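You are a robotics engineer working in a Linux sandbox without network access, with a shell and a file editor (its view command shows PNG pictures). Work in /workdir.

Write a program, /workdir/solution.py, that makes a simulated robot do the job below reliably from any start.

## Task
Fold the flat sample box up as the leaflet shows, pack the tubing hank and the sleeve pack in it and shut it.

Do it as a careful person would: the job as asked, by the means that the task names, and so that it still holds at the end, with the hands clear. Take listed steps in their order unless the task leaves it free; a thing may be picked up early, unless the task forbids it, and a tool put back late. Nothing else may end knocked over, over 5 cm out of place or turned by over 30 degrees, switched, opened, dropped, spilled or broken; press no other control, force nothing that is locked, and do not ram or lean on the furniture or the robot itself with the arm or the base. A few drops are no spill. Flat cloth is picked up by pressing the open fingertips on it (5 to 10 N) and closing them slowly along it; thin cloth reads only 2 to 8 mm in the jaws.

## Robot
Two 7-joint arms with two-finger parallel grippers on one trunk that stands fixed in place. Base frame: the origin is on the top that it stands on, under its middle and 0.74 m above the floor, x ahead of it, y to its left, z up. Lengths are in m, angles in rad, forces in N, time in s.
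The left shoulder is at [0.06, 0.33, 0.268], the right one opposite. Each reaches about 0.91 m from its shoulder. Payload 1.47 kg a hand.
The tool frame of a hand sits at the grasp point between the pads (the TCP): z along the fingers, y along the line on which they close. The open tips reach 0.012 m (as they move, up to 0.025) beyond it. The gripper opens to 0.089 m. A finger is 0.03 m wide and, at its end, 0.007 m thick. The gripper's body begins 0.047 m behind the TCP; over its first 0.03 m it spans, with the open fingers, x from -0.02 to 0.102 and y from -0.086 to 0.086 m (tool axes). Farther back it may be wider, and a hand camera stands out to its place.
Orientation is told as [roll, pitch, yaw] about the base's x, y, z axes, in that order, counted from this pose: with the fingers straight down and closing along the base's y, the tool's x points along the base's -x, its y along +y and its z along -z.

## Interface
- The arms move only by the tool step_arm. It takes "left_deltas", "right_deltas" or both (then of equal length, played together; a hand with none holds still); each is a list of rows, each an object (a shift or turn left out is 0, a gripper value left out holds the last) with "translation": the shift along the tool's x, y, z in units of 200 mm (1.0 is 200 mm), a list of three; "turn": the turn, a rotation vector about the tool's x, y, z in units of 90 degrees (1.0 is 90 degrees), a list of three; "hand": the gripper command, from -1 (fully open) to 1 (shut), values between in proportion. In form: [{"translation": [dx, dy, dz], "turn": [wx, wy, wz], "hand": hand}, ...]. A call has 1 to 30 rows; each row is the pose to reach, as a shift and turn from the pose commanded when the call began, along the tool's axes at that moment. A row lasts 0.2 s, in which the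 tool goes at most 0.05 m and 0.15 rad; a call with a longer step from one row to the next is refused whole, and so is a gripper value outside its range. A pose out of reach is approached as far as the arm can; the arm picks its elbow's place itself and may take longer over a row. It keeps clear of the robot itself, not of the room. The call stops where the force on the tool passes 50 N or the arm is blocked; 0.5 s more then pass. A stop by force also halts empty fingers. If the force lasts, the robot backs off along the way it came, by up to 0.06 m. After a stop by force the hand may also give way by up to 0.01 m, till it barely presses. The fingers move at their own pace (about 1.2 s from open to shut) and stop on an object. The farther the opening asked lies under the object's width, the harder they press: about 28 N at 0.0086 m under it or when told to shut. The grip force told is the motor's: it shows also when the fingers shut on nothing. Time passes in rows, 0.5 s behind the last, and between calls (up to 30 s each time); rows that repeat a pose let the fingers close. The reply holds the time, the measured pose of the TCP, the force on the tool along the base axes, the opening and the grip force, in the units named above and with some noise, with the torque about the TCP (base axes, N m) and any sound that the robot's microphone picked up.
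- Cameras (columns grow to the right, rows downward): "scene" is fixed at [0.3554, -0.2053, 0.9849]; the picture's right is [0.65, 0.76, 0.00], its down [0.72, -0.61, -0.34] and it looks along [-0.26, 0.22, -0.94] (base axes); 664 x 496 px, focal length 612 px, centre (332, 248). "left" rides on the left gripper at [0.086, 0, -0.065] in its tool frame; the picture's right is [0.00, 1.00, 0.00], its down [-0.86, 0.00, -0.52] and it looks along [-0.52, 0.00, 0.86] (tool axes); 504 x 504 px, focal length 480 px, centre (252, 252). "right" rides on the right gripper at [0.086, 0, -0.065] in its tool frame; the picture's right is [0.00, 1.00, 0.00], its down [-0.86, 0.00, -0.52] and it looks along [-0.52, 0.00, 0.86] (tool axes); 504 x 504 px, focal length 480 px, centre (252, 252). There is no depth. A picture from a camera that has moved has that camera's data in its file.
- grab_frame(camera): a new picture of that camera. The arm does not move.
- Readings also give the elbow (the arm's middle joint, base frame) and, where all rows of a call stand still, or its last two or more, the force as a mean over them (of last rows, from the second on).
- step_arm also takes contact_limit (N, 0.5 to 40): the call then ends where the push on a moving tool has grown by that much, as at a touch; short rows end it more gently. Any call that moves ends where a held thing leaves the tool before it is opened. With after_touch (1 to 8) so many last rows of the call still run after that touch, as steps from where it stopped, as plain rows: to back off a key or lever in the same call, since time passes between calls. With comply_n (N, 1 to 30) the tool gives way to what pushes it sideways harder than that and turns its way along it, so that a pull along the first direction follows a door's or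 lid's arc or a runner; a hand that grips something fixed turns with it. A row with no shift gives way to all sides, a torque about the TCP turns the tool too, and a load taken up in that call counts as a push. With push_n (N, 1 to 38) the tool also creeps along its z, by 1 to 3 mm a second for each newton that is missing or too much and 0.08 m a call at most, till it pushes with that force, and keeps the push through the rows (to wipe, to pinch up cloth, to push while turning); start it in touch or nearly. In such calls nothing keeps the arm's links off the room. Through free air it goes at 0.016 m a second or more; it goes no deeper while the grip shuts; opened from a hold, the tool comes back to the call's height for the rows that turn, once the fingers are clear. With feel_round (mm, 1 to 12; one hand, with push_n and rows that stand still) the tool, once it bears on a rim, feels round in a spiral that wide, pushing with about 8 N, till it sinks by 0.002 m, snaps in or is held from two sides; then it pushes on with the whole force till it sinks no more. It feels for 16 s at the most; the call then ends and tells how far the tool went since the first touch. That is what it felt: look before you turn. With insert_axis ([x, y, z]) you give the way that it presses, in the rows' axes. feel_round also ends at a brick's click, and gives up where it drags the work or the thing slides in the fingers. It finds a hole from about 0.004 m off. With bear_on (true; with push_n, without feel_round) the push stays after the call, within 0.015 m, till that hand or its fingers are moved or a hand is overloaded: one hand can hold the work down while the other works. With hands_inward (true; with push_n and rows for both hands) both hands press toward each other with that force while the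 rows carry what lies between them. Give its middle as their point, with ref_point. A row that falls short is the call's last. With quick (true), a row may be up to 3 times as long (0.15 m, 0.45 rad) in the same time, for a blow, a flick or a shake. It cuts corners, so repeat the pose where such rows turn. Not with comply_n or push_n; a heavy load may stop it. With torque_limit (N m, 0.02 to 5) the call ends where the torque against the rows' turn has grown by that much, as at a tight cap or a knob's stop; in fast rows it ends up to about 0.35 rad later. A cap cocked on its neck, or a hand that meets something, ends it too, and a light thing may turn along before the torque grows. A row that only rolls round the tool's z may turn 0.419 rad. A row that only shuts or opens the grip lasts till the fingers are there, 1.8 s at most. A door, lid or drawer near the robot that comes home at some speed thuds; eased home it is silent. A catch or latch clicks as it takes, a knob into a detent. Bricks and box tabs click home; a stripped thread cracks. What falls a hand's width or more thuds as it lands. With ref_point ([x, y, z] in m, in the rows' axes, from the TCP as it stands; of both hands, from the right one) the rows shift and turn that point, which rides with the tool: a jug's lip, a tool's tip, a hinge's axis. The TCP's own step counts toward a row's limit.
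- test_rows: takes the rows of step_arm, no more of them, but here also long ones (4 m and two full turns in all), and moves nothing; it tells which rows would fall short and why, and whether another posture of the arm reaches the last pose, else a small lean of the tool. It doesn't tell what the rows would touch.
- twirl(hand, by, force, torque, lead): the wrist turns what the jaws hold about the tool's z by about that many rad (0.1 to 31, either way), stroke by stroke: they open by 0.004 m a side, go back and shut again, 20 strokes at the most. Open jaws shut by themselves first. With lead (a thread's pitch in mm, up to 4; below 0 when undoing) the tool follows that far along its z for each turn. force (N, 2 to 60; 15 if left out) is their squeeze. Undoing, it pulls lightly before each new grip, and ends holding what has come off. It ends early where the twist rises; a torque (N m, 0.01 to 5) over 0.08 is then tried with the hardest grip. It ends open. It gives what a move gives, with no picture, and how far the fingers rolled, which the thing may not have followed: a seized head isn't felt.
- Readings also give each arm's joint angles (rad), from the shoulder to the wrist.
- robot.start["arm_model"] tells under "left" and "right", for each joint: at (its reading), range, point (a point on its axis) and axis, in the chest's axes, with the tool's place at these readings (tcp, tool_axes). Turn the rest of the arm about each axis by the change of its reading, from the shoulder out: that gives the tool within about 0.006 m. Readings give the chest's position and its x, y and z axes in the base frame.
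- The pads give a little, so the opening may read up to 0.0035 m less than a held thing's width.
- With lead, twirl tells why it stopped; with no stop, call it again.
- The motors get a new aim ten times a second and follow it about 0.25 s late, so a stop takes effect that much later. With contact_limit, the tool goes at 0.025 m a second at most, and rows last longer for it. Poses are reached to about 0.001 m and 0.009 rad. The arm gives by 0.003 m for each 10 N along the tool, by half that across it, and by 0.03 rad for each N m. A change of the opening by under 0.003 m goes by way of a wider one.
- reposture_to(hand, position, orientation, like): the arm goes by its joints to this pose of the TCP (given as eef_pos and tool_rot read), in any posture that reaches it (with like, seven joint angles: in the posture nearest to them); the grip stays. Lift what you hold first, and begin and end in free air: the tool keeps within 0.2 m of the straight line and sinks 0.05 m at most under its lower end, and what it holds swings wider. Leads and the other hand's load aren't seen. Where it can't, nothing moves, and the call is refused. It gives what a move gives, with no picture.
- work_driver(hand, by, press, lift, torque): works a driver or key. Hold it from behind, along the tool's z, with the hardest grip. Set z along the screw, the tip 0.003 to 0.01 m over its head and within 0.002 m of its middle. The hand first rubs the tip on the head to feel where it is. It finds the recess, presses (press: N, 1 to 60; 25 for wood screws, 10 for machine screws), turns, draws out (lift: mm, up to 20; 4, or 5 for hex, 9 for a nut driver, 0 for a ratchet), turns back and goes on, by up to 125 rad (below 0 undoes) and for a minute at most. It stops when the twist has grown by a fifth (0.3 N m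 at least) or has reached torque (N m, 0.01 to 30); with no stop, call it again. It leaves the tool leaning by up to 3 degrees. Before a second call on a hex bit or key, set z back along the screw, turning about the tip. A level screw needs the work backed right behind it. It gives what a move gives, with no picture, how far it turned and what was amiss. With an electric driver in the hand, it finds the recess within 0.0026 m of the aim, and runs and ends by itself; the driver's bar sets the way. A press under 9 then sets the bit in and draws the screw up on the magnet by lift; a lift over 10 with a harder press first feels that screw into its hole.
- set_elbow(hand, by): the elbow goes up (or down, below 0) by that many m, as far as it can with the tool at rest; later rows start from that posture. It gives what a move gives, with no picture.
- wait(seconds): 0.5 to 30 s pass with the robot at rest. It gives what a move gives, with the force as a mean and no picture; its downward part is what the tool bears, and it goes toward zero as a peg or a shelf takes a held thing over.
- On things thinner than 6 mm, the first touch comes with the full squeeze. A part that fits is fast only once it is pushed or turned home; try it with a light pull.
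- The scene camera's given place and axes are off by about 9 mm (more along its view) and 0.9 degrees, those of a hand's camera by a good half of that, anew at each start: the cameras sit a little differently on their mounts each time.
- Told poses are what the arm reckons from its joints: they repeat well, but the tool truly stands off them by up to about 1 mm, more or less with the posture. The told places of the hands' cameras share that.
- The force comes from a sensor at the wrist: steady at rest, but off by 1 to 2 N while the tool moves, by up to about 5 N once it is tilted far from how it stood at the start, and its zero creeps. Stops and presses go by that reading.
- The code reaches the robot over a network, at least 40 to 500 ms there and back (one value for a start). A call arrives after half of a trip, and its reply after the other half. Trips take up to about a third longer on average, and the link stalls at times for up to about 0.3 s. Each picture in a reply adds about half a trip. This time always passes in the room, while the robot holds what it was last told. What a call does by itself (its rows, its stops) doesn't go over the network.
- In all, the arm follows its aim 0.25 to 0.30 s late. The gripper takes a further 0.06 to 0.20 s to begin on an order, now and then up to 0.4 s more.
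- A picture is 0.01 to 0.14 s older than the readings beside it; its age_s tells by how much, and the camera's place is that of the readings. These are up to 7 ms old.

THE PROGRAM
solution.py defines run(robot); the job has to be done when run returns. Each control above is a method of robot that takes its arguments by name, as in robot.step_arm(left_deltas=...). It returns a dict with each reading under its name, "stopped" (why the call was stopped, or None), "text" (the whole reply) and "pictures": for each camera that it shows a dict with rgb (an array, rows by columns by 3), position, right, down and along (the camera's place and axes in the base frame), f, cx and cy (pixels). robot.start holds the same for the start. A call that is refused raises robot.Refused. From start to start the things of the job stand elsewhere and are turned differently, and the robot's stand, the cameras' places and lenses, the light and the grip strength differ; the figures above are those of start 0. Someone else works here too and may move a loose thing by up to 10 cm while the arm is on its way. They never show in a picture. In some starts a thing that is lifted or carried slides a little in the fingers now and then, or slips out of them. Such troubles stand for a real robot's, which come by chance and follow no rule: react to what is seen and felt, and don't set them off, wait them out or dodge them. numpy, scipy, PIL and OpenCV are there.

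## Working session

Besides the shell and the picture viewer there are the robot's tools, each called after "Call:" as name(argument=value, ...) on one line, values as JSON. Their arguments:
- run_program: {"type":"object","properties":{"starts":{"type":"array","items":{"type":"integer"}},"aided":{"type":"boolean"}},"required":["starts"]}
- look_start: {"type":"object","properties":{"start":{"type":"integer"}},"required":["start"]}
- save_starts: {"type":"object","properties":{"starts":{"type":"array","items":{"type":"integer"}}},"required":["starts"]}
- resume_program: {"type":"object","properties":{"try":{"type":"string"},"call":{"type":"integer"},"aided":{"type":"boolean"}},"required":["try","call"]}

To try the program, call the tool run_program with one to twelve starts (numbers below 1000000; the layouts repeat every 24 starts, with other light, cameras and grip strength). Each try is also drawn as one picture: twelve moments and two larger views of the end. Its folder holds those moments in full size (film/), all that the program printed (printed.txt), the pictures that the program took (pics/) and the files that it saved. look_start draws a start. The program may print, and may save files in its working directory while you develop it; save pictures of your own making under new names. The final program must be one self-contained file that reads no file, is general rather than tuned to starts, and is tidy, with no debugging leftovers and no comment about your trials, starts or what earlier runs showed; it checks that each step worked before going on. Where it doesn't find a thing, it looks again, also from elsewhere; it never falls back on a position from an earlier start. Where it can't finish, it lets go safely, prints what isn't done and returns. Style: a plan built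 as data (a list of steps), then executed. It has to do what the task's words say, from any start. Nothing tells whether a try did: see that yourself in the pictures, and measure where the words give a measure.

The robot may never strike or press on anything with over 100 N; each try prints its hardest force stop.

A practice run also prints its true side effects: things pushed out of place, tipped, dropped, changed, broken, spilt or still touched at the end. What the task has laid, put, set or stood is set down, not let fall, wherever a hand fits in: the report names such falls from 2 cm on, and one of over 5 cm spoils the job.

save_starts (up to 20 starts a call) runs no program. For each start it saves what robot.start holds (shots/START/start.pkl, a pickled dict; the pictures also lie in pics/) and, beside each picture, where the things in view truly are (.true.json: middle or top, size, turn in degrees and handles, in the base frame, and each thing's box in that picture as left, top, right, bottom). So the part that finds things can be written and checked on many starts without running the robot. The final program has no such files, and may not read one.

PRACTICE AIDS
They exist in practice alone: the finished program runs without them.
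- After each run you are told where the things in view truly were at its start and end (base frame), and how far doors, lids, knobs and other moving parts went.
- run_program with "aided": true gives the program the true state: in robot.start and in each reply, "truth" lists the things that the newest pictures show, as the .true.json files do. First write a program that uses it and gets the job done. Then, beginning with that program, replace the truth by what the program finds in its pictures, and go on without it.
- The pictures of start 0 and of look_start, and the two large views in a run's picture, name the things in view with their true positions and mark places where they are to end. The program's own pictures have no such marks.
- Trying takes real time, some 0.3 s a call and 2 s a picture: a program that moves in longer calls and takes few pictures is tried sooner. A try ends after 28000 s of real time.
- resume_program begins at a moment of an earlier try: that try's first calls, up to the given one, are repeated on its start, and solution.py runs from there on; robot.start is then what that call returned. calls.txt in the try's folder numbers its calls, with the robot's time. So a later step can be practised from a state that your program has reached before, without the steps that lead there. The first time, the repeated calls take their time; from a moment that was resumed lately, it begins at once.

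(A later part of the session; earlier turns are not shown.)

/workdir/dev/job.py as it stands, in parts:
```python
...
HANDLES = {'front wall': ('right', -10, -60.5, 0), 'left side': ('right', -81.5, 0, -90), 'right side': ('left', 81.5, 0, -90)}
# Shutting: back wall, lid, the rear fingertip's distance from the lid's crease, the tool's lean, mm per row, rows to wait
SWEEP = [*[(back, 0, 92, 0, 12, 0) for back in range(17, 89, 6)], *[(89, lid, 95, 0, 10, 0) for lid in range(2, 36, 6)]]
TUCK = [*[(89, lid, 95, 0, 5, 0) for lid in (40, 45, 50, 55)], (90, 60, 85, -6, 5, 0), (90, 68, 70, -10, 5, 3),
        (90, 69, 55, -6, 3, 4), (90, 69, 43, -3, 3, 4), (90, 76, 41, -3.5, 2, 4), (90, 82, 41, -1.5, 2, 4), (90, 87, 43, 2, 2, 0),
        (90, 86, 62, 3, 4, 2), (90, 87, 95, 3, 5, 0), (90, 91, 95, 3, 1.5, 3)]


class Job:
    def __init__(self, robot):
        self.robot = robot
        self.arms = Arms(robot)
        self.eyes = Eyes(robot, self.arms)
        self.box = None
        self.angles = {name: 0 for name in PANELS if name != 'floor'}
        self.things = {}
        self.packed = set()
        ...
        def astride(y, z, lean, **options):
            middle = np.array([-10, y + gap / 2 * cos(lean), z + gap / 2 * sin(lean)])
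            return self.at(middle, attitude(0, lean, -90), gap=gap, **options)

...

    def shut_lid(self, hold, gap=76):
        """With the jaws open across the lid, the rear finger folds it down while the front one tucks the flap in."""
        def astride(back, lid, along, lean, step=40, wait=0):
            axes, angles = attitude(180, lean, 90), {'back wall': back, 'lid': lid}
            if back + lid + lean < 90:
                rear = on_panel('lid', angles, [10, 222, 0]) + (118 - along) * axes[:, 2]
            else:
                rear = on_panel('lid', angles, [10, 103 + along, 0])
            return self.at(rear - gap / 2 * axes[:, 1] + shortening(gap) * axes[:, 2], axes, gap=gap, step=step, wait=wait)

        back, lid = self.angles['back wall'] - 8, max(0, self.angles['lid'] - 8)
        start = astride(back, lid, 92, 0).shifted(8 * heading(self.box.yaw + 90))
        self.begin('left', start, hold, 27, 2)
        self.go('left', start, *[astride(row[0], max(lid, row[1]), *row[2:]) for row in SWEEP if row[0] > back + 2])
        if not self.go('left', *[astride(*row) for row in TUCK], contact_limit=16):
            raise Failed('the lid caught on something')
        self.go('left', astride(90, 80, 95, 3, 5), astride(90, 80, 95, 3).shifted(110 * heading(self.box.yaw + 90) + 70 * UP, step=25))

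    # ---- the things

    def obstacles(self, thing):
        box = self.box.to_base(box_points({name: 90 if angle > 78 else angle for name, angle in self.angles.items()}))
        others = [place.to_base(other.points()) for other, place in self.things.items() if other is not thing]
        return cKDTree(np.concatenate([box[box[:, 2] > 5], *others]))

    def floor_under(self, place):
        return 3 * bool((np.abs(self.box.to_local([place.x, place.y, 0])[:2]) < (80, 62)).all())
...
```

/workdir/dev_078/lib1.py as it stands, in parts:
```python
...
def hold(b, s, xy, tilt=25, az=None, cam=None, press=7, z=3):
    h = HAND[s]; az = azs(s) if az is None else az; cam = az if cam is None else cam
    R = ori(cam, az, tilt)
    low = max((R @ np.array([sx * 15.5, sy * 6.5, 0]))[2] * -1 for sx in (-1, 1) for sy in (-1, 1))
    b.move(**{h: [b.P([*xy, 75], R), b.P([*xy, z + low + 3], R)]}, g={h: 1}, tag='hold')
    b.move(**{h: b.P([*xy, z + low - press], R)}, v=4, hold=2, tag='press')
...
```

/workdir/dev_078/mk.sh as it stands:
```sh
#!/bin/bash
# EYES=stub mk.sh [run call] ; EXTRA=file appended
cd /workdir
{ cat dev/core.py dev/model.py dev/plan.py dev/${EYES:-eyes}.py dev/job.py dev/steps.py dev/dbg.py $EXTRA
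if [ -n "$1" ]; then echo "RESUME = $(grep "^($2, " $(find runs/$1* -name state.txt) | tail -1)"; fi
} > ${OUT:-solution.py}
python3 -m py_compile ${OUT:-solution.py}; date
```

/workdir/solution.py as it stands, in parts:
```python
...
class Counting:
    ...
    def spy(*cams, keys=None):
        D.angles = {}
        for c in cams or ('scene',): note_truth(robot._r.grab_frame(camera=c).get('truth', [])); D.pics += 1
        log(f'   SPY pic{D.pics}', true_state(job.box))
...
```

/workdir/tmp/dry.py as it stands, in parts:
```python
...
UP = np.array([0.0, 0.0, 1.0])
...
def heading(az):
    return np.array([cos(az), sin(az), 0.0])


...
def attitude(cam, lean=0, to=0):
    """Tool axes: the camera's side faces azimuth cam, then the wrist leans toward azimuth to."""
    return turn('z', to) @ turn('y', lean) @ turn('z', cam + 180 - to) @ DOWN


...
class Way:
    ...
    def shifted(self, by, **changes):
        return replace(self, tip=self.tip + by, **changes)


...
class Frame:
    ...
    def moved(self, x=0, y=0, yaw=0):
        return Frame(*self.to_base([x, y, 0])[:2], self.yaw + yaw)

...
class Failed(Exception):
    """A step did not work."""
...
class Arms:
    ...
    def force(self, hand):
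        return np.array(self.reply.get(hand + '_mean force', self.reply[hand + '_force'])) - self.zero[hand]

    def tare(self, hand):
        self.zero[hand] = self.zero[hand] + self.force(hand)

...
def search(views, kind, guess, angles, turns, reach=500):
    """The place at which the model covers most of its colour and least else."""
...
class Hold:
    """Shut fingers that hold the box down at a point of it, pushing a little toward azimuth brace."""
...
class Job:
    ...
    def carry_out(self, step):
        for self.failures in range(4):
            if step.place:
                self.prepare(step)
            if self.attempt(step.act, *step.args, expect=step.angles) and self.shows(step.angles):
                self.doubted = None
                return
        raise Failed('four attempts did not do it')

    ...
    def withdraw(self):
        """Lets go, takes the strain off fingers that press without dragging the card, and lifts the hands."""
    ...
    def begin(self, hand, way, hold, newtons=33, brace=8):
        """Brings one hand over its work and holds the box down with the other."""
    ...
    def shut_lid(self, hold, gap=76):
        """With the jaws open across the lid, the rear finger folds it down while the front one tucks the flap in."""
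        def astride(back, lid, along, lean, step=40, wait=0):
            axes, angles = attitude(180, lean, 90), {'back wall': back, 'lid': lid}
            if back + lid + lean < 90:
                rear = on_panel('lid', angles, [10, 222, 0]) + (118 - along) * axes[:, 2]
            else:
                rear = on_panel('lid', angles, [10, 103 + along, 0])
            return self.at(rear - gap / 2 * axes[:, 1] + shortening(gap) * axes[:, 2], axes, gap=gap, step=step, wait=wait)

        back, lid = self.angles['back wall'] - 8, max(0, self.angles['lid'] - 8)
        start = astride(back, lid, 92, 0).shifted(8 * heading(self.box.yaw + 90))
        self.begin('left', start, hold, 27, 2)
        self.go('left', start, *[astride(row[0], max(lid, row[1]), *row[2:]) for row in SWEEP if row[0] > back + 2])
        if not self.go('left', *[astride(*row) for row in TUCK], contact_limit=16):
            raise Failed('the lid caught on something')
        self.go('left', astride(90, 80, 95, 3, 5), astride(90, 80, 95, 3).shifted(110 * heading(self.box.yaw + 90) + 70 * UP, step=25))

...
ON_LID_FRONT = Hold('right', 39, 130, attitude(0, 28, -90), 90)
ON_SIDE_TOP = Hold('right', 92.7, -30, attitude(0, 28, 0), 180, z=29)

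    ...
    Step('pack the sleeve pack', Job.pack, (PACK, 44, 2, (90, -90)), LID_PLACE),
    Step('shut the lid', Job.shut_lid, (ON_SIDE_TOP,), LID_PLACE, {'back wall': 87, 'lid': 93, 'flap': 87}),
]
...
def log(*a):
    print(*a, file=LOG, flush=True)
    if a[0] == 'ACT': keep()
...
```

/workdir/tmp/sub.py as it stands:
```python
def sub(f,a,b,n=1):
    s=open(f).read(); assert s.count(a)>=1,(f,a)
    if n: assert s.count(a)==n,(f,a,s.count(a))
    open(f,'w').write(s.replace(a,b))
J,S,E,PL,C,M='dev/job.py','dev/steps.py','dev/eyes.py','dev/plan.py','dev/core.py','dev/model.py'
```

View /workdir/tmp/m.png

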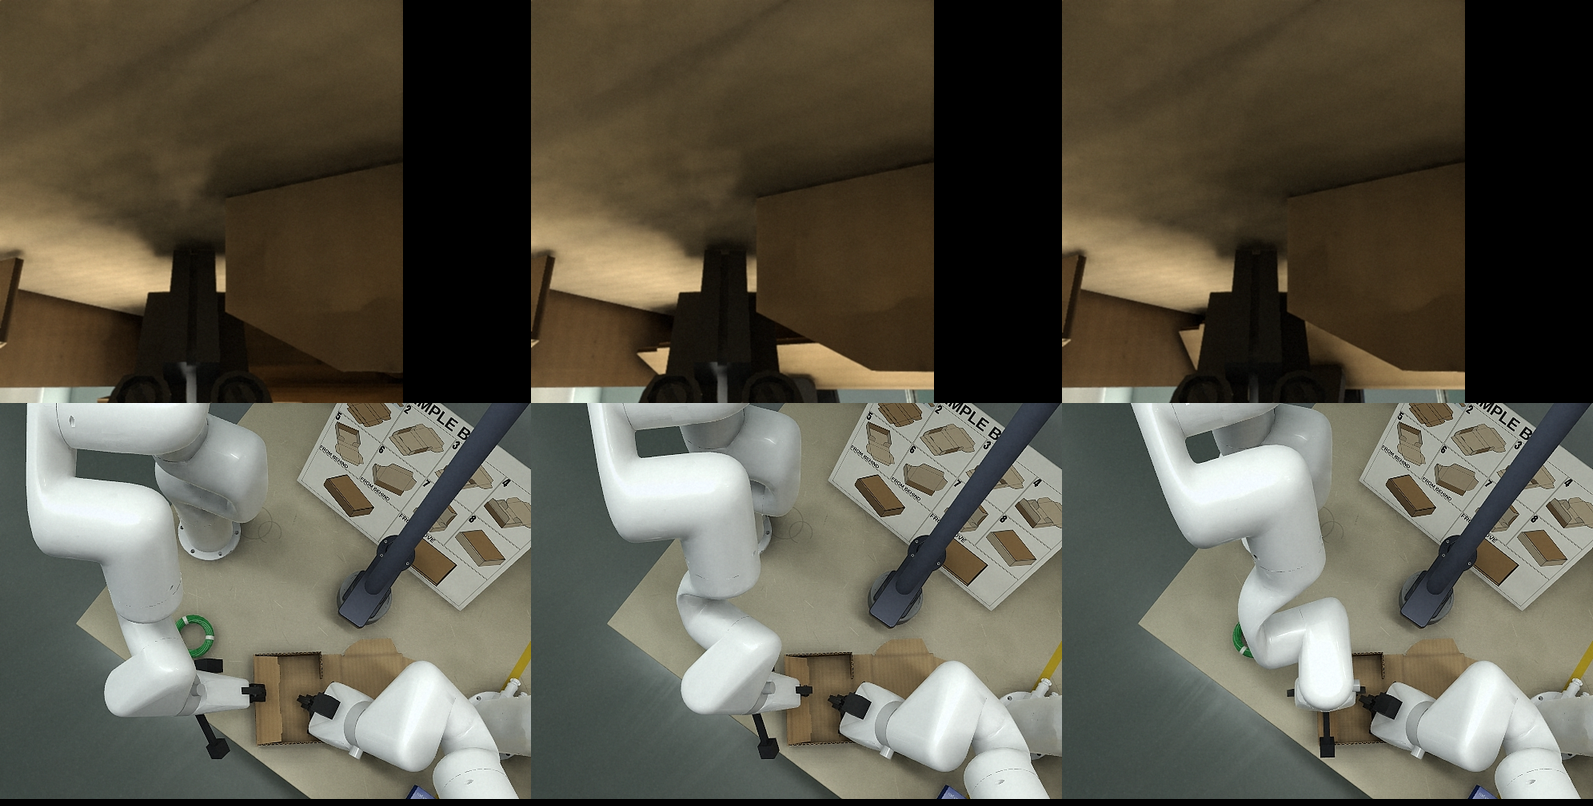

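```bash
cd /workdir && python3 - <<'P'
import glob,re
for d in sorted(glob.glob('runs/078_*'))+sorted(glob.glob('runs/079_*')):
    L=open(d+'/log.txt').read().split('\n'); act='';out=[];pin=[];hold=[]
    for i,l in enumerate(L):
        if l.startswith('ACT'): act=l[4:].strip(); k=0
        if ' SEE ' in l and act in('fold left side','fold_ears','fold front wall','roll_in','pack sleeve pack','shut_lid'):
            kv=dict(re.findall(r'([A-Z]+)=(-?\d+)',l)); s=f"{kv.get('RS')}/{kv.get('LS')}"
            if act=='fold_ears' and out[-1].startswith('fe'): out.pop()
            if not out or out[-1].split(':')[1]!=s: out.append(''.join(w[0] for w in re.split('[ _]',act))+':'+s)
        m=re.search(r'\| r \[\S+ (-[56]\S+) ([2-5]\.\d*) ?\].*F\[(.*?)\] g(\S+)',l)
        if act=='roll_in' and m and float(m[4])<28 : pin.append(m[4])
        m=re.search(r'\| r \[(9\S+) (\S+) (3\S+?) ?\].*F\[(\S+) \S+ (\S+?) ?\] g',l)
        if act=='shut_lid' and m and float(m[5])>22: hold.append(f'{m[1]},{m[3]},F{m[4]}')
    print(d[5:],' '.join(out),'| pinch',' '.join(pin),'| hold',hold[:1])
P
```

```text
078_start1 fls:87/87 fe:88/88 ffw:87/87 | pinch  | hold []
078_start10 fls:86/85 fe:87/86 ffw:86/86 ri:87/86 ri:88/88 psp:89/88 | pinch 23.5 15.5 9.2 9.2 | hold ['93.,34.1,F3.2']
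078_start13 fls:87/87 fe:88/87 ffw:87/87 ri:88/88 psp:90/88 sl:92/88 | pinch 23.9 16.4 9.3 9.6 | hold ['92.5,33.9,F3.5']
078_start17 fls:85/86 fe:86/86 ffw:85/86 ri:86/86 | pinch  | hold []
078_start22 fls:85/87 fe:86/88 ffw:86/87 ffw:85/87 ri:88/88 psp:89/88 sl:90/88 | pinch 23.9 16.4 9.6 9.3 | hold ['92.5,34.6,F2.7']
078_start3 fls:87/86 fe:87/87 | pinch  | hold []
078_start5 fls:86/87 fe:87/88 ffw:86/87 ri:88/88 psp:90/88 | pinch 24.1 15.2 9.2 9.2 | hold ['93.2,34.1,F2.7']
078_start7 fls:86/85 fe:87/86 ffw:86/86 ri:88/88 psp:90/88 | pinch 24.0 16.0 9.2 9.2 | hold ['93.1,34.,F2.1']
079_start0 fls:95/95 fe:92/92 ffw:92/89 ri:92/90 | pinch 23.9 16.7 9.6 9.3 | hold ['92.5,32.9,F3.8']
079_start1 fls:95/95 fe:92/92 ffw:92/90 | pinch 23.2 15.2 9.2 9.2 | hold ['92.6,33.4,F4.2']
079_start17 fls:95/95 fe:92/92 ffw:92/90 sl:92/89 | pinch 24.1 15.9 9.2 9.2 | hold ['92.1,33.5,F2.8']
079_start18 fls:95/95 fe:92/92 ffw:92/89 ri:92/90 | pinch 24.1 20.2 15.1 13.3 19.4 13.7 9.4 9.4 | hold ['92.2,33.8,F3.']
079_start2 fls:96/95 fe:92/92 ffw:92/90 | pinch 24.0 16.8 9.2 9.2 | hold ['92.,33.2,F2.2']
079_start3 fls:95/95 fe:92/92 ffw:92/90 | pinch 24.5 17.5 10.7 9.2 | hold ['92.5,34.2,F2.8']
079_start4 fls:96/95 fe:92/92 ffw:92/90 sl:92/89 | pinch 24.1 18.4 9.4 9.4 | hold ['91.7,33.3,F3.4']
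079_start6 fls:95/95 fe:92/92 ffw:92/90 ri:92/91 | pinch 23.8 15.5 9.4 9.4 | hold ['92.3,34.,F3.1']
079_start8 fls:96/95 fe:92/92 ffw:92/90 ffw:92/89 ri:92/90 | pinch 23.9 16.8 9.2 9.2 | hold []
```

```bash
cd /workdir && python3 - <<'P'
exec(open('tmp/sub.py').read())
sub(S,"ON_SIDE_TOP = Hold('right', 92.7, -30, attitude(0, 28, 0), 180, z=29)","ON_FRONT_CORNER = Hold('right', 86.5, -60, attitude(0, 28, 0), 170, z=31.5)")
sub(S,"(ON_SIDE_TOP,)","(ON_FRONT_CORNER,)")
sub(J,"self.begin('left', start, hold, 27, 2)","self.begin('left', start, hold, 28, 5)")
sub(J,"[10, 222, 0]) + (118","[0, 222, 0]) + (118")
sub(J,"[10, 103 + along, 0]","[0, 103 + along, 0]")
sub(J,"for self.failures in range(4):","for self.failures in range(6):")
sub(J,"'four attempts did not do it'","'six attempts did not do it'")
P
OUT=tmp/dry.py bash dev/mk.sh; python3 dev/fake.py 3 17 2>&1 | grep -E "shut|sim"
cat > dev/z2.py <<'P'
def experiment(self, robot):
    self.box = self.box.moved(*OFF)
    go = self.go
    def spying(hand, *ways, **o):
        r = go(hand, *ways, **o)
        if hand == 'left': self.spy('scene')
        return r
    self.go = spying
    self.shut_lid(ON_FRONT_CORNER)
    self.withdraw(); robot.wait(seconds=5); self.spy('scene')
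OFF = (0, 0, 0)
P
bash dev/mkx.sh dev/z2.py 079_start4:464
```

```text
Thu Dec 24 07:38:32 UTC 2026
The box is folded, packed and shut.
  sim 668 pics 83 cpu 1
The box is folded, packed and shut.
  sim 752 pics 92 cpu 2
STATES = {
  947.8: (464, 14, (208.2350378401128, -59.28812701454254, 0
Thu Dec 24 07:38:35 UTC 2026
```

Call:
resume_program(try="runs/079_start4", call=464, aided=true)

```text
start 4: the program ran to its end; ended at 994 s after 19 calls; force stops 0; side effects: flat box front is still touched; flat box roll is still touched; flat box lid is still touched; picture: runs/082_start4/film.png
truly, at the start (base frame, m): flat sample box middle [0.165, -0.039, 0.002], turned 110.0 degrees; tubing hank middle [0.261, -0.258, 0.009], turned 168.0 degrees; flat sample box inside top [0.164, -0.04, 0.003], turned 110.0 degrees; sleeve pack middle [0.207, 0.204, 0.013], turned -92.0 degrees; flat sample box inner wall middle [0.286, 0.006, 0.002], turned to 0.0 degrees (shut 90.0, open 0.0); flat sample box wall top middle [0.265, -0.002, 0.002], turned to -0.0 degrees (shut 90.0, open 0.0); flat sample box front wall middle [0.244, -0.01, 0.002], turned to -0.0 degrees (shut 90.0, open 0.0); flat sample box right front ear middle [0.21, 0.085, 0.002], turned to -0.0 degrees (shut 90.0, open 0.0); flat sample box left front ear middle [0.28, -0.104, 0.002], turned to -0.0 degrees (shut 90.0, open 0.0); flat sample box left side middle [0.2, -0.134, 0.002], turned to 0.0 degrees (shut 90.0, open 0.0); flat sample box right side middle [0.13, 0.056, 0.002], turned to 0.0 degrees (shut 90.0, open 0.0); flat sample box left back ear middle [0.122, -0.162, 0.002], turned to 0.0 degrees (shut 90.0, open 0.0)
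truly, at the end (base frame, m): flat sample box middle [0.204, -0.062, 0.002], turned 1.0 degrees; tubing hank middle [0.179, -0.06, 0.012], turned -120.0 degrees; sleeve pack middle [0.251, -0.06, 0.016], turned 92.0 degrees; flat sample box lid flap middle [0.206, -0.115, 0.055], turned to 91.4 degrees (shut 90.0, open 0.0); flat sample box lid middle [0.204, -0.055, 0.055], turned to 76.4 degrees (shut 90.0, open 0.0); flat sample box wall top middle [0.206, -0.123, 0.041], turned to 90.8 degrees (shut 90.0, open 0.0); flat sample box right front ear middle [0.262, -0.122, 0.02], turned to 89.5 degrees (shut 90.0, open 0.0); flat sample box front wall middle [0.206, -0.127, 0.021], turned to 89.2 degrees (shut 90.0, open 0.0); flat sample box right lid wing middle [0.28, -0.059, 0.042], turned to 93.6 degrees (shut 90.0, open 0.0); flat sample box right side middle [0.285, -0.06, 0.021], turned to 92.0 degrees (shut 90.0, open 0.0); flat sample box left lid wing middle [0.128, -0.063, 0.042], turned to 94.0 degrees (shut 90.0, open 0.0); flat sample box back wall middle [0.203, 0.002, 0.021], turned to 89.1 degrees (shut 90.0, open 0.0); flat sample box right back ear middle [0.261, 0.0, 0.02], turned to 89.7 degrees (shut 90.0, open 0.0); flat sample box left back ear middle [0.143, -0.003, 0.021], turned to 89.5 degrees (shut 90.0, open 0.0); leaflet middle [-0.199, -0.025, 0.133], turned 92.0 degrees
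truly, parts that move: flat sample box inner wall turns from 90 (shut) to 0 (open) degrees: 0 at the start, 0 to 90.3 on the way, 88.2 at the end; flat sample box wall top turns from 90 (shut) to 0 (open) degrees: -0 at the start, -0 to 90.8 on the way, 90.8 at the end; flat sample box front wall turns from 90 (shut) to 0 (open) degrees: -0 at the start, -0 to 89.3 on the way, 89.2 at the end; flat sample box right front ear turns from 90 (shut) to 0 (open) degrees: -0 at the start, -0 to 89.5 on the way, 89.5 at the end; flat sample box left front ear turns from 90 (shut) to 0 (open) degrees: -0 at the start, -0 to -0 on the way, -0 at the end; flat sample box left side turns from 90 (shut) to 0 (open) degrees: 0 at the start, 0 to 90.1 on the way, 90.1 at the end; flat sample box right side turns from 90 (shut) to 0 (open) degrees: 0 at the start, 0 to 92 on the way, 92 at the end; flat sample box left back ear turns from 90 (shut) to 0 (open) degrees: 0 at the start, 0 to 90.1 on the way, 89.5 at the end
```

```bash
cd /workdir; tail -19 runs/082*/log.txt | cut -c1-170
```

```text
#465 951s | l [67. 185.3 265.6] e[0. -0. 0.] F[-0. -0.5 -0. ] g76.0 | r [65.3 -67.6 266.2] e[0. 0. 0.] F[0.2 -0.1 -0.4] g0.0
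#466 954s | r [87. -59.8 207.8] e[0. 0. 0.] F[0.1 0.4 0.3] g0.0
#467 959s | l [0. 173.8 207.3] e[0. 0. 0.] F[-0.1 -0.3 0. ] g76.0
#469 961s | r [86.7 -60.6 83. ] e[0.2 -0.6 -0.7] F[0.1 0.3 0.2] g0.0
#470 964s | r [86.3 -60.5 42.4] e[-0.2 -0.5 -0.4] F[0.3 0.4 0.2] g0.0
#471 965s | r [87.1 -60.1 36.8] e[0.6 -0.1 1. ] F[0. -0.5 4.2] g0.0
#472 968s | r [86.9 -60. 36.5] e[5.8 2.4 7.5] F[3.2 0.1 18.3] g0.0
#473 970s | r [86.7 -60. 36.4] e[8.3 3.3 11. ] F[4.6 -0. 24.6] g0.0
#475 977s | l [-0.5 -11.3 119.1] e[-0.5 0.8 -0.6] F[0.8 1. 1.1] g76.3
#476 978s | l [-0.5 -20.6 114.9] e[-0.5 0.4 -0.2] F[0.3 1.3 0.7] g76.3
   SPY pic3 BW=91 FLAP=58 FW=89 IW=90 LBE=90 LS=90 LW=94 LID=28 RBE=90 RS=92 RW=94 WT=89 box=[-2.2 -0.7] 0.5 t1
#477 985s | l [-0.4 -24.8 52.7] e[-0.4 -1. 2.5] F[-0.7 -2.6 5.4] g78.1
#478 991s | l [-0.7 -21. 41.3] e[-0.7 15.1 0.6] F[-1.1 1.2 4.4] g78.1 stopped in row 27 (left hand): the held thing left the tool; the commanded pose is now the measured 
#479 992s | r [84.7 -60.7 35.9] e[6.4 2.6 10.5] F[3.1 -1.9 26.5] g0.0
#480 994s | l [-1.1 -26.7 43.9] e[-1.1 42.6 9.1] F[-2. 2.8 6.6] g78.1 stopped in row 3 (left hand): the force on the tool changed by as much as was asked; the commanded p
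   SPY pic4 BW=89 FLAP=91 FW=89 LBE=90 LS=90 LW=94 LID=76 RBE=90 RS=92 RW=94 WT=91 box=[-4.3 -2.7] 0.5 t0
NOTE CRASH Failed('the lid caught on something') [('experiment', 1429), ('shut_lid', 1203)]
```

```bash
cd /workdir && python3 - <<'P'
exec(open('tmp/sub.py').read())
sub(J,"""(90, 82, 41, -1.5, 2, 4), (90, 87, 43, 2, 2, 0),
        (90, 86, 62, 3, 4, 2), (90, 87, 95, 3, 5, 0), (90, 91, 95, 3, 1.5, 3)]""","""(90, 82, 41, -1.5, 2, 4), (90, 88, 42, 2, 2, 2),
        (90, 96, 42, 5, 1.5, 4), (90, 92, 62, 4, 3, 2), (90, 89, 95, 3, 5, 0), (90, 91, 95, 3, 1.5, 3)]""")
P
cat > dev/z2.py <<'P'
def experiment(self, robot):
    self.box = self.box.moved(*OFF)
    go = self.go
    def spying(hand, *ways, **o):
        if len(ways) != len(TUCK) or 'contact_limit' not in o: return go(hand, *ways, **o)
        for part in (ways[:10], *[[w] for w in ways[10:]]):
            r = go(hand, *part, **o); self.spy('scene')
            if not r: break
        return r
    self.go = spying
    self.shut_lid(ON_FRONT_CORNER)
    self.withdraw(); robot.wait(seconds=5); self.spy('scene')
OFF = (0, 0, 0)
P
bash dev/mkx.sh dev/z2.py 079_start4:464
```

```text
STATES = {
  947.8: (464, 14, (208.2350378401128, -59.28812701454254, 0
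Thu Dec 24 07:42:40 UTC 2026
```

Call:
resume_program(try="runs/079_start4", call=464, aided=true)

```text
start 4: the program ran to its end; ended at 1017 s after 33 calls; force stops 0; side effects: none; picture: runs/083_start4/film.png
truly, at the start (base frame, m): flat sample box middle [0.165, -0.039, 0.002], turned 110.0 degrees; tubing hank middle [0.261, -0.258, 0.009], turned 168.0 degrees; flat sample box inside top [0.164, -0.04, 0.003], turned 110.0 degrees; sleeve pack middle [0.207, 0.204, 0.013], turned -92.0 degrees; flat sample box inner wall middle [0.286, 0.006, 0.002], turned to 0.0 degrees (shut 90.0, open 0.0); flat sample box wall top middle [0.265, -0.002, 0.002], turned to -0.0 degrees (shut 90.0, open 0.0); flat sample box front wall middle [0.244, -0.01, 0.002], turned to -0.0 degrees (shut 90.0, open 0.0); flat sample box right front ear middle [0.21, 0.085, 0.002], turned to -0.0 degrees (shut 90.0, open 0.0); flat sample box left front ear middle [0.28, -0.104, 0.002], turned to -0.0 degrees (shut 90.0, open 0.0); flat sample box left side middle [0.2, -0.134, 0.002], turned to 0.0 degrees (shut 90.0, open 0.0); flat sample box right side middle [0.13, 0.056, 0.002], turned to 0.0 degrees (shut 90.0, open 0.0); flat sample box left back ear middle [0.122, -0.162, 0.002], turned to 0.0 degrees (shut 90.0, open 0.0)
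truly, at the end (base frame, m): flat sample box middle [0.204, -0.059, 0.002], turned 0.0 degrees; tubing hank middle [0.179, -0.056, 0.012], turned -121.0 degrees; flat sample box inside top [0.204, -0.057, 0.003], turned 0.0 degrees; sleeve pack middle [0.251, -0.057, 0.016], turned 90.0 degrees; flat sample box lid middle [0.204, -0.052, 0.038], turned to 95.7 degrees (shut 90.0, open 0.0); flat sample box back wall middle [0.204, 0.006, 0.021], turned to 87.0 degrees (shut 90.0, open 0.0); flat sample box wall top middle [0.205, -0.12, 0.041], turned to 89.9 degrees (shut 90.0, open 0.0); flat sample box right lid wing middle [0.281, -0.053, 0.023], turned to 93.5 degrees (shut 90.0, open 0.0); flat sample box right side middle [0.285, -0.059, 0.021], turned to 92.0 degrees (shut 90.0, open 0.0); flat sample box right back ear middle [0.263, 0.002, 0.02], turned to 89.4 degrees (shut 90.0, open 0.0); flat sample box left back ear middle [0.145, 0.002, 0.021], turned to 89.3 degrees (shut 90.0, open 0.0); flat sample box left lid wing middle [0.128, -0.054, 0.023], turned to 93.7 degrees (shut 90.0, open 0.0); flat sample box inner wall middle [0.205, -0.116, 0.021], turned to 89.7 degrees (shut 90.0, open 0.0); flat sample box front wall middle [0.205, -0.123, 0.021], turned to 89.3 degrees (shut 90.0, open 0.0); flat sample box left side middle [0.123, -0.059, 0.021], turned to 90.1 degrees (shut 90.0, open 0.0); flat sample box lid flap middle [0.205, -0.112, 0.02], turned to 82.9 degrees (shut 90.0, open 0.0)
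truly, parts that move: flat sample box inner wall turns from 90 (shut) to 0 (open) degrees: 0 at the start, 0 to 90.3 on the way, 89.7 at the end; flat sample box wall top turns from 90 (shut) to 0 (open) degrees: -0 at the start, -0 to 89.9 on the way, 89.9 at the end; flat sample box front wall turns from 90 (shut) to 0 (open) degrees: -0 at the start, -0 to 89.3 on the way, 89.3 at the end; flat sample box right front ear turns from 90 (shut) to 0 (open) degrees: -0 at the start, -0 to -0 on the way, -0 at the end; flat sample box left front ear turns from 90 (shut) to 0 (open) degrees: -0 at the start, -0 to -0 on the way, -0 at the end; flat sample box left side turns from 90 (shut) to 0 (open) degrees: 0 at the start, 0 to 90.1 on the way, 90.1 at the end; flat sample box right side turns from 90 (shut) to 0 (open) degrees: 0 at the start, 0 to 92 on the way, 92 at the end; flat sample box left back ear turns from 90 (shut) to 0 (open) degrees: 0 at the start, 0 to 90.1 on the way, 89.3 at the end
```

```bash
cd /workdir; tail -19 runs/083*/log.txt | cut -c1-130
```

```text
#477 979s | l [0.7 -20.5 115.5] e[0.7 0.4 0.4] F[-0.6 1.1 1. ] g76.3
#478 986s | l [1.4 -25.2 53. ] e[1.4 -1.4 2.8] F[0.1 -2.2 5.1] g77.8
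#479 991s | l [1.1 -13.4 40. ] e[1.1 0.8 0.9] F[0.2 0. 3.2] g78.8
   SPY pic3 BW=91 FLAP=106 FW=89 IW=90 LBE=90 LS=90 LW=94 LID=69 RBE=90 RS=92 RW=94 WT=89 box=[-2.2  0.3] -0.5 t0
#480 993s | l [1.2 -15.6 38.6] e[1.2 0.6 1.4] F[-0.4 -0.4 3.1] g78.8
   SPY pic4 BW=91 FLAP=104 FW=89 IW=90 LBE=90 LS=90 LW=94 LID=72 RBE=90 RS=92 RW=94 WT=89 box=[-2.2  0.3] -0.5 t0
#481 995s | l [1. -16.3 35.1] e[1. 0.1 1.7] F[-0.9 -0.3 4.5] g80.3
   SPY pic5 BW=91 FLAP=102 FW=89 IW=90 LBE=90 LS=90 LW=94 LID=74 RBE=90 RS=92 RW=94 WT=89 box=[-3.2  0.3] -0.5 t0
#482 997s | l [1.2 -22.1 35.8] e[1.2 14.3 0.8] F[0.1 -1.2 2.1] g77.0 stopped in row 4 (left hand): the held thing left the tool; t
#483 998s | r [84.9 -61.1 35.6] e[6.5 1.9 11.4] F[3.7 -5. 29.7] g0.0
#484 1001s | l [0. -35.6 34.1] e[0. 0.9 -0.9] F[-0.1 -0.1 0.9] g76.3
   SPY pic6 BW=87 FLAP=83 FW=89 IW=90 LBE=89 LS=90 LW=94 LID=96 RBE=89 RS=92 RW=94 WT=90 box=[-3.2  0.3] -0.5 t0
#485 1003s | l [0.1 -69. 37. ] e[0.1 0.3 -1.1] F[-0.3 -0.1 -0.1] g76.0
   SPY pic7 BW=87 FLAP=83 FW=89 IW=90 LBE=89 LS=90 LW=94 LID=96 RBE=89 RS=92 RW=94 WT=90 box=[-3.2  0.3] -0.5 t0
#486 1005s | l [-0. -69.4 34. ] e[-0. -0. -0.7] F[-0.1 -0.1 -0. ] g76.0
   SPY pic8 BW=87 FLAP=83 FW=89 IW=90 LBE=89 LS=90 LW=94 LID=96 RBE=89 RS=92 RW=94 WT=90 box=[-3.2  0.3] -0.5 t0
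#487 1008s | l [-0.2 42.2 122.2] e[-0.2 -0.1 -0.7] F[-0. -0.3 0. ] g76.0
#488 1011s | l [-0.3 42.8 206. ] e[-0.1 0.6 -1.1] F[-0.1 -0.3 -0.1] g76.0 | r [83.8 -60. 206.2] e[-0.9 0.4 -1. ] F[0. -0.2 0.3] g0
   SPY pic9 BW=87 FLAP=83 FW=89 IW=90 LBE=89 LS=90 LW=94 LID=96 RBE=89 RS=92 RW=94 WT=90 box=[-4.2  0.3] -0.5 t0
```

```bash
cd /workdir && python3 - <<'P'
exec(open('tmp/sub.py').read())
s=open(J).read()
a=s.index("# Shutting: back wall"); b=s.index("class Job:")
s=s[:a]+'''# Shutting: back wall, lid, the rear fingertip's distance from the lid's crease, the tool's lean, the gap, mm per row, rows to wait
SWEEP = [*[(back, 0, 92, 0, 76, 12, 0) for back in range(17, 89, 6)], *[(89, lid, 95, 0, 76, 10, 0) for lid in range(2, 36, 6)]]
TUCK = [*[(89, lid, 95, 0, 76, 5, 0) for lid in (40, 45, 50, 55)],
        (90, 60, 85, -6, 76, 5, 0), (90, 68, 70, -10, 76, 5, 3), (90, 69, 55, -6, 76, 3, 4), (90, 69, 43, -3, 76, 3, 4),
        (90, 72, 50.5, -3, 68, 3, 3), (90, 75, 58, -2, 60, 3, 3), (90, 77, 66, -1, 52, 3, 3),
        (90, 82, 65.5, 0, 52, 2, 2), (90, 88, 65.5, 2, 52, 2, 0), (90, 91, 66, 4, 52, 2, 3),
        (90, 89, 95, 3, 52, 5, 0), (90, 90, 95, 3, 52, 1.5, 3)]


'''+s[b:]
open(J,'w').write(s)
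sub(J,"def shut_lid(self, hold, gap=76):","def shut_lid(self, hold):")
sub(J,"def astride(back, lid, along, lean, step=40, wait=0):","def astride(back, lid, along, lean, gap, step=40, wait=0):")
sub(J,"start = astride(back, lid, 92, 0)","start = astride(back, lid, *SWEEP[0][2:5])")
sub(J,"self.go('left', astride(90, 80, 95, 3, 5), astride(90, 80, 95, 3).shifted(110","off = astride(90, 80, *TUCK[-1][2:5], step=5)\n        self.go('left', off, off.shifted(110")
sub('dev/z2.py',"(ways[:10], *[[w] for w in ways[10:]])","(ways[:8], ways[8:11], ways[11:12], ways[12:13], ways[13:14], ways[14:])")
P
bash dev/mkx.sh dev/z2.py 079_start4:464
```

```text
STATES = {
  947.8: (464, 14, (208.2350378401128, -59.28812701454254, 0
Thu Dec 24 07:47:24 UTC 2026
```

Call:
resume_program(try="runs/079_start4", call=464, aided=true)

```text
start 4: the program ran to its end; ended at 1016 s after 34 calls; force stops 0; side effects: none; picture: runs/084_start4/film.png
truly, at the start (base frame, m): flat sample box middle [0.165, -0.039, 0.002], turned 110.0 degrees; tubing hank middle [0.261, -0.258, 0.009], turned 168.0 degrees; flat sample box inside top [0.164, -0.04, 0.003], turned 110.0 degrees; sleeve pack middle [0.207, 0.204, 0.013], turned -92.0 degrees; flat sample box inner wall middle [0.286, 0.006, 0.002], turned to 0.0 degrees (shut 90.0, open 0.0); flat sample box wall top middle [0.265, -0.002, 0.002], turned to -0.0 degrees (shut 90.0, open 0.0); flat sample box front wall middle [0.244, -0.01, 0.002], turned to -0.0 degrees (shut 90.0, open 0.0); flat sample box right front ear middle [0.21, 0.085, 0.002], turned to -0.0 degrees (shut 90.0, open 0.0); flat sample box left front ear middle [0.28, -0.104, 0.002], turned to -0.0 degrees (shut 90.0, open 0.0); flat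 sample box left side middle [0.2, -0.134, 0.002], turned to 0.0 degrees (shut 90.0, open 0.0); flat sample box right side middle [0.13, 0.056, 0.002], turned to 0.0 degrees (shut 90.0, open 0.0); flat sample box left back ear middle [0.122, -0.162, 0.002], turned to 0.0 degrees (shut 90.0, open 0.0)
truly, at the end (base frame, m): flat sample box middle [0.204, -0.058, 0.002], turned -1.0 degrees; tubing hank middle [0.179, -0.055, 0.012], turned -122.0 degrees; flat sample box inside top [0.204, -0.056, 0.003], turned -1.0 degrees; sleeve pack middle [0.251, -0.057, 0.016], turned 90.0 degrees; flat sample box lid middle [0.204, -0.051, 0.039], turned to 94.6 degrees (shut 90.0, open 0.0); flat sample box back wall middle [0.205, 0.007, 0.021], turned to 86.9 degrees (shut 90.0, open 0.0); flat sample box wall top middle [0.204, -0.119, 0.041], turned to 89.1 degrees (shut 90.0, open 0.0); flat sample box right lid wing middle [0.281, -0.054, 0.025], turned to 93.4 degrees (shut 90.0, open 0.0); flat sample box right side middle [0.285, -0.059, 0.021], turned to 92.0 degrees (shut 90.0, open 0.0); flat sample box right back ear middle [0.264, 0.002, 0.02], turned to 89.4 degrees (shut 90.0, open 0.0); flat sample box left back ear middle [0.146, 0.004, 0.021], turned to 89.3 degrees (shut 90.0, open 0.0); flat sample box left lid wing middle [0.128, -0.052, 0.025], turned to 93.6 degrees (shut 90.0, open 0.0); flat sample box lid flap middle [0.204, -0.111, 0.022], turned to 84.7 degrees (shut 90.0, open 0.0); flat sample box inner wall middle [0.204, -0.115, 0.021], turned to 90.0 degrees (shut 90.0, open 0.0); flat sample box front wall middle [0.204, -0.122, 0.021], turned to 89.2 degrees (shut 90.0, open 0.0); flat sample box left side middle [0.123, -0.057, 0.021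], turned to 90.1 degrees (shut 90.0, open 0.0)
truly, parts that move: flat sample box inner wall turns from 90 (shut) to 0 (open) degrees: 0 at the start, 0 to 90.3 on the way, 90 at the end; flat sample box wall top turns from 90 (shut) to 0 (open) degrees: -0 at the start, -0 to 89.1 on the way, 89.1 at the end; flat sample box front wall turns from 90 (shut) to 0 (open) degrees: -0 at the start, -0 to 89.3 on the way, 89.2 at the end; flat sample box right front ear turns from 90 (shut) to 0 (open) degrees: -0 at the start, -0 to -0 on the way, -0 at the end; flat sample box left front ear turns from 90 (shut) to 0 (open) degrees: -0 at the start, -0 to -0 on the way, -0 at the end; flat sample box left side turns from 90 (shut) to 0 (open) degrees: 0 at the start, 0 to 90.1 on the way, 90.1 at the end; flat sample box right side turns from 90 (shut) to 0 (open) degrees: 0 at the start, 0 to 92 on the way, 92 at the end; flat sample box left back ear turns from 90 (shut) to 0 (open) degrees: 0 at the start, 0 to 90.1 on the way, 89.3 at the end
```

```bash
cd /workdir; tail -21 runs/084*/log.txt | sed -E 's/(FW|IW|LBE|LS|RBE|WT)=[0-9]+ //g' | cut -c1-130
```

```text
#476 978s | l [1.6 -21. 114.9] e[1.6 -0. -0.2] F[0.4 1.3 0.8] g76.3
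#477 984s | l [1.2 -24.7 52.5] e[1.2 -0.9 2.3] F[-1.1 -2.7 5.4] g78.5
#478 987s | l [1.2 -12.6 48.6] e[1.2 0.6 0.9] F[-0.6 0.4 5.1] g79.2
   SPY pic3 BW=89 FLAP=99 LW=94 LID=65 RS=92 RW=94 box=[-2.2  0.3] -0.5 t0
#479 989s | l [1.3 -21.4 53.3] e[1.3 4.5 -1. ] F[-0.4 -1. 1.4] g60.5 stopped in row 9 (left hand): the held thing left the tool; t
#480 991s | r [85.4 -61.1 35.9] e[7.1 2. 10.7] F[4.9 -2.7 25.9] g0.0
#481 994s | l [0.7 -24.4 54. ] e[0.7 1.6 -0.3] F[1.4 1. 2.8] g54.4
   SPY pic4 BW=91 FLAP=97 LW=94 LID=75 RS=92 RW=94 box=[-2.2  1.3] -0.5 t0
#482 995s | l [0.5 -25.8 49.4] e[0.5 0.9 0.3] F[0.8 1. 4.2] g53.6
   SPY pic5 BW=90 FLAP=96 LW=94 LID=80 RS=92 RW=94 box=[-3.2  1.3] -0.5 t0
#483 997s | l [-0.5 -27. 43.3] e[-0.5 0.5 0.1] F[-0.4 0.7 1.3] g52.6 stopped in row 3 (left hand): the held thing left the tool; t
#484 999s | r [84.8 -61. 35.5] e[6.4 2.2 10.3] F[3. -1.8 26.9] g0.0
#485 1000s | l [0.2 -27.6 43.9] e[0.2 -0.2 0.7] F[-1.1 -0.4 1.2] g52.6
   SPY pic6 BW=86 FLAP=88 LW=94 LID=91 RS=92 RW=94 box=[-3.2  1.3] -0.5 t0
#486 1002s | l [0.7 -28.4 41.5] e[0.7 -0.3 0.8] F[0.3 -0.6 2.1] g52.6
   SPY pic7 BW=87 FLAP=86 LW=94 LID=94 RS=92 RW=93 box=[-3.2  1.3] -0.5 t0
#487 1005s | l [-0. -57.7 40.9] e[-0. -0.6 -0.4] F[-0.2 -0.1 -0. ] g51.8
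   SPY pic8 BW=87 FLAP=85 LW=94 LID=95 RS=92 RW=93 box=[-3.2  1.3] -0.5 t0
#488 1008s | l [-0.4 54.7 127.1] e[-0.4 0. -0.7] F[-0.3 -0.2 -0.1] g52.6
#489 1010s | l [0.2 54.8 206.6] e[0.5 0.1 -0.5] F[-0. -0.3 0. ] g52.6 | r [83.4 -61.5 206.6] e[-0.9 -0.8 -0.6] F[0. 0.2 0.3] g0.0
   SPY pic9 BW=87 FLAP=85 LW=94 LID=95 RS=92 RW=93 box=[-4.2  1.3] -1.5 t0
```

```bash
cd /workdir && python3 - <<'P'
exec(open('tmp/sub.py').read())
sub(J,"""        (90, 72, 50.5, -3, 68, 3, 3), (90, 75, 58, -2, 60, 3, 3), (90, 77, 66, -1, 52, 3, 3),
        (90, 82, 65.5, 0, 52, 2, 2), (90, 88, 65.5, 2, 52, 2, 0), (90, 91, 66, 4, 52, 2, 3),
""","""        (90, 70, 51, -6, 68, 3, 3), (90, 70, 59.5, -9, 60, 3, 3), (90, 71, 68, -12, 52, 3, 4),
        (90, 77, 66, -10, 52, 2, 2), (90, 83, 65, -3, 52, 2, 0), (90, 88, 66, 2, 52, 2, 0), (90, 90, 66, 4, 52, 2, 3),
""")
sub('dev/z2.py',"OFF = (0, 0, 0)","OFF = (0, -2, 0)")
P
OUT=tmp/dry.py bash dev/mk.sh; python3 dev/fake.py 3 2>&1 | tail -6; bash dev/mkx.sh dev/z2.py 079_start4:464
```

```text
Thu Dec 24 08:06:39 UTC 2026
  lift_lid                     leeway 46 right [242. -68.  12.] hands 29 leaflet 999
  raise_back_wall              leeway 9 left [266. 186.  17.] hands 43 leaflet 999
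  pack tubing hank             leeway 33 right [214. -58.  12.] hands 133 leaflet 999
  pack sleeve pack             leeway 40 left [255. 305.   5.] hands 96 leaflet 999
  shut_lid                     leeway 52 left [208. -96.  54.] hands 13 leaflet 999
  sim 669 pics 83 cpu 1
STATES = {
  947.8: (464, 14, (208.2350378401128, -59.28812701454254, 0
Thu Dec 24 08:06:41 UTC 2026
```

Call:
resume_program(try="runs/079_start4", call=464, aided=true)

```text
start 4: the program ran to its end; ended at 1002 s after 28 calls; force stops 0; side effects: flat box front is still touched; flat box lid is still touched; flat box flap is still touched; picture: runs/085_start4/film.png
truly, at the start (base frame, m): flat sample box middle [0.165, -0.039, 0.002], turned 110.0 degrees; tubing hank middle [0.261, -0.258, 0.009], turned 168.0 degrees; flat sample box inside top [0.164, -0.04, 0.003], turned 110.0 degrees; sleeve pack middle [0.207, 0.204, 0.013], turned -92.0 degrees; flat sample box inner wall middle [0.286, 0.006, 0.002], turned to 0.0 degrees (shut 90.0, open 0.0); flat sample box wall top middle [0.265, -0.002, 0.002], turned to -0.0 degrees (shut 90.0, open 0.0); flat sample box front wall middle [0.244, -0.01, 0.002], turned to -0.0 degrees (shut 90.0, open 0.0); flat sample box right front ear middle [0.21, 0.085, 0.002], turned to -0.0 degrees (shut 90.0, open 0.0); flat sample box left front ear middle [0.28, -0.104, 0.002], turned to -0.0 degrees (shut 90.0, open 0.0); flat sample box left side middle [0.2, -0.134, 0.002], turned to 0.0 degrees (shut 90.0, open 0.0); flat sample box right side middle [0.13, 0.056, 0.002], turned to 0.0 degrees (shut 90.0, open 0.0); flat sample box left back ear middle [0.122, -0.162, 0.002], turned to 0.0 degrees (shut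 90.0, open 0.0)
truly, at the end (base frame, m): flat sample box middle [0.2, -0.07, 0.002], turned 6.0 degrees; tubing hank middle [0.175, -0.073, 0.012], turned -114.0 degrees; sleeve pack middle [0.246, -0.064, 0.016], turned 96.0 degrees; flat sample box lid flap middle [0.205, -0.122, 0.055], turned to 88.7 degrees (shut 90.0, open 0.0); flat sample box lid middle [0.199, -0.061, 0.055], turned to 78.9 degrees (shut 90.0, open 0.0); flat sample box wall top middle [0.206, -0.131, 0.04], turned to 94.8 degrees (shut 90.0, open 0.0); flat sample box right front ear middle [0.262, -0.125, 0.02], turned to 89.5 degrees (shut 90.0, open 0.0); flat sample box front wall middle [0.207, -0.134, 0.021], turned to 89.2 degrees (shut 90.0, open 0.0); flat sample box right lid wing middle [0.275, -0.059, 0.042], turned to 93.6 degrees (shut 90.0, open 0.0); flat sample box right side middle [0.28, -0.061, 0.021], turned to 91.9 degrees (shut 90.0, open 0.0); flat sample box left lid wing middle [0.124, -0.075, 0.042], turned to 93.8 degrees (shut 90.0, open 0.0); flat sample box left side middle [0.119, -0.079, 0.021], turned to 90.1 degrees (shut 90.0, open 0.0); flat sample box back wall middle [0.193, -0.005, 0.021], turned to 87.0 degrees (shut 90.0, open 0.0); flat sample box right back ear middle [0.251, -0.003, 0.02], turned to 89.8 degrees (shut 90.0, open 0.0); flat sample box left back ear middle [0.134, -0.016, 0.021], turned to 89.6 degrees (shut 90.0, open 0.0); leaflet middle [-0.199, -0.025, 0.133], turned 92.0 degrees
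truly, parts that move: flat sample box inner wall turns from 90 (shut) to 0 (open) degrees: 0 at the start, 0 to 90.3 on the way, 90.3 at the end; flat sample box wall top turns from 90 (shut) to 0 (open) degrees: -0 at the start, -0 to 94.8 on the way, 94.8 at the end; flat sample box front wall turns from 90 (shut) to 0 (open) degrees: -0 at the start, -0 to 89.2 on the way, 89.2 at the end; flat sample box right front ear turns from 90 (shut) to 0 (open) degrees: -0 at the start, -0 to 89.5 on the way, 89.5 at the end; flat sample box left front ear turns from 90 (shut) to 0 (open) degrees: -0 at the start, -0 to -0 on the way, -0 at the end; flat sample box left side turns from 90 (shut) to 0 (open) degrees: 0 at the start, 0 to 90.1 on the way, 90.1 at the end; flat sample box right side turns from 90 (shut) to 0 (open) degrees: 0 at the start, 0 to 92 on the way, 91.9 at the end; flat sample box left back ear turns from 90 (shut) to 0 (open) degrees: 0 at the start, 0 to 111.2 on the way, 89.6 at the end
```

```bash
cd /workdir; tail -21 runs/085*/log.txt | sed -E 's/(FW|IW|LBE|LS|RBE|WT)=[0-9]+ //g' | cut -c1-130
```

```text
#471 966s | r [87.4 -59.8 36.8] e[0.9 0.2 1. ] F[1. -0.9 3.1] g0.0
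#472 968s | r [87.2 -60. 36. ] e[5.8 2.6 7.2] F[3.8 1.4 17.7] g0.0
#473 970s | r [87. -59.6 36. ] e[8.1 3.3 10.6] F[5. -0.3 24.9] g0.0
#475 977s | l [0.2 -12.3 119.3] e[0.2 -0.2 -0.4] F[-0.9 1.5 0.6] g76.3
#476 978s | l [0.7 -20.2 115.1] e[0.7 0.7 -0. ] F[0.4 1.4 0.7] g76.3
#477 985s | l [0.5 -24.8 51.9] e[0.5 -1. 1.7] F[0.1 -1.4 4. ] g77.8
#478 987s | l [0.6 -12.5 48.9] e[0.6 0.6 1.2] F[-0.1 0.1 5.9] g79.2
   SPY pic3 BW=89 FLAP=96 LW=94 LID=66 RS=92 RW=94 box=[-3.2  1.3] -0.5 t0
#479 990s | l [1. -23.6 57. ] e[1. 1.3 0.3] F[0.3 0.2 0.8] g52.6 stopped in row 14 (left hand): the held thing left the tool; the 
#480 992s | r [85.5 -59.3 36.1] e[6.7 3.6 10.8] F[5.1 -0.4 25.6] g0.0
#481 994s | l [0.2 -24.6 56.1] e[0.2 0.3 -0.6] F[1.8 -0.6 1.2] g52.6
   SPY pic4 BW=85 FLAP=88 LW=94 LID=77 RS=92 RW=94 box=[-3.2  3.3] -0.5 t0
#482 996s | l [-0.4 -25.5 53. ] e[-0.4 -0.2 2.7] F[-0.8 -0. 8.8] g52.9
   SPY pic5 BW=85 FLAP=84 LW=94 LID=80 RS=92 RW=94 box=[-3.2  3.3] -0.5 t0
#483 997s | l [-0.2 -26. 55. ] e[-0.2 0.1 8.4] F[-2.8 6.1 21.4] g54.4
   SPY pic6 BW=85 FLAP=84 LW=94 LID=80 RS=92 RW=94 box=[-3.2  3.3] -0.5 t0
#484 999s | l [-0.3 -24.3 52.4] e[-0.3 3.7 9.2] F[-3.7 14.1 27.3] g59.0
   SPY pic7 BW=92 FLAP=93 LW=94 LID=73 RS=92 RW=94 box=[-3.2  2.3] -0.5 t0
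#485 1002s | l [-3.6 -36.5 55.9] e[-3.6 20.5 14.5] F[-2. 2.7 9.1] g51.8 stopped in row 9 (left hand): the force on the tool change
   SPY pic8 BW=87 FLAP=89 LW=94 LID=79 RS=92 RW=94 box=[-8.3 -8.6] 5.5 t0
NOTE CRASH Failed('the lid caught on something') [('experiment', 1434), ('shut_lid', 1205)]
```

```bash
cd /workdir && python3 - <<'P'
exec(open('tmp/sub.py').read())
s=open(J).read()
a=s.index("TUCK = ["); b=s.index("class Job:")
s=s[:a]+'''CATCH = [*[(89, lid, 95, 0, 76, 5, 0) for lid in (40, 45, 50, 55)],
         (90, 60, 85, -6, 76, 5, 0), (90, 68, 70, -10, 76, 5, 3), (90, 69, 55, -6, 76, 3, 4), (90, 69, 43, -3, 76, 3, 4),
         (90, 70, 49.5, -6, 68, 3, 3), (90, 70, 57, -9, 60, 3, 3)]
TUCK = [(90, 70, 65, -12, 52, 3, 4), (90, 77, 62.5, -10, 52, 2, 2), (90, 82, 63, -5, 52, 2, 3)]
PRESS = [(90, 87, 65.5, 1, 52, 2, 0), (90, 90, 66, 4, 52, 2, 3), (90, 89, 95, 3, 52, 5, 0), (90, 90, 95, 3, 52, 1.5, 3),
         (90, 80, 95, 3, 52, 5, 0)]


'''+s[b:]
a=s.index("        self.go('left', start, *[astride(row[0]"); b=s.index("    # ---- the things")
s=s[:a]+'''        self.arms.tare('left')
        self.go('left', start, *[astride(row[0], max(lid, row[1]), *row[2:]) for row in SWEEP if row[0] > back + 2])
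        if not self.go('left', *[astride(*row) for row in CATCH], contact_limit=16):
            raise Failed('the lid caught on something')
        for _ in range(3):
            self.go('left', *[astride(*row) for row in TUCK])
            if self.arms.force('left')[2] < 10:
                break
            self.box = self.box.moved(y=3)   # the flap's edge stands on the front wall: push it farther in
        else:
            raise Failed('the flap would not go in behind the front wall')
        self.go('left', *[astride(*row) for row in PRESS])
        self.go('left', self.arms.aim['left'].shifted(110 * heading(self.box.yaw + 90) + 70 * UP, step=25, wait=0))

'''+s[b:]
open(J,'w').write(s)
P
cat > dev/z2.py <<'P'
def experiment(self, robot):
    self.box = self.box.moved(*OFF)
    go = self.go
    def spying(hand, *ways, **o):
        if len(ways) != 3: return go(hand, *ways, **o)
        for w in ways:
            r = go(hand, w, **o); self.spy('scene')
        return r
    self.go = spying
    self.shut_lid(ON_FRONT_CORNER)
    self.withdraw(); robot.wait(seconds=5); self.spy('scene')
OFF = (0, -4.5, 0)
P
bash dev/mkx.sh dev/z2.py 079_start4:464
```

```text
STATES = {
  947.8: (464, 14, (208.2350378401128, -59.28812701454254, 0
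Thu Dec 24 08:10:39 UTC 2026
```

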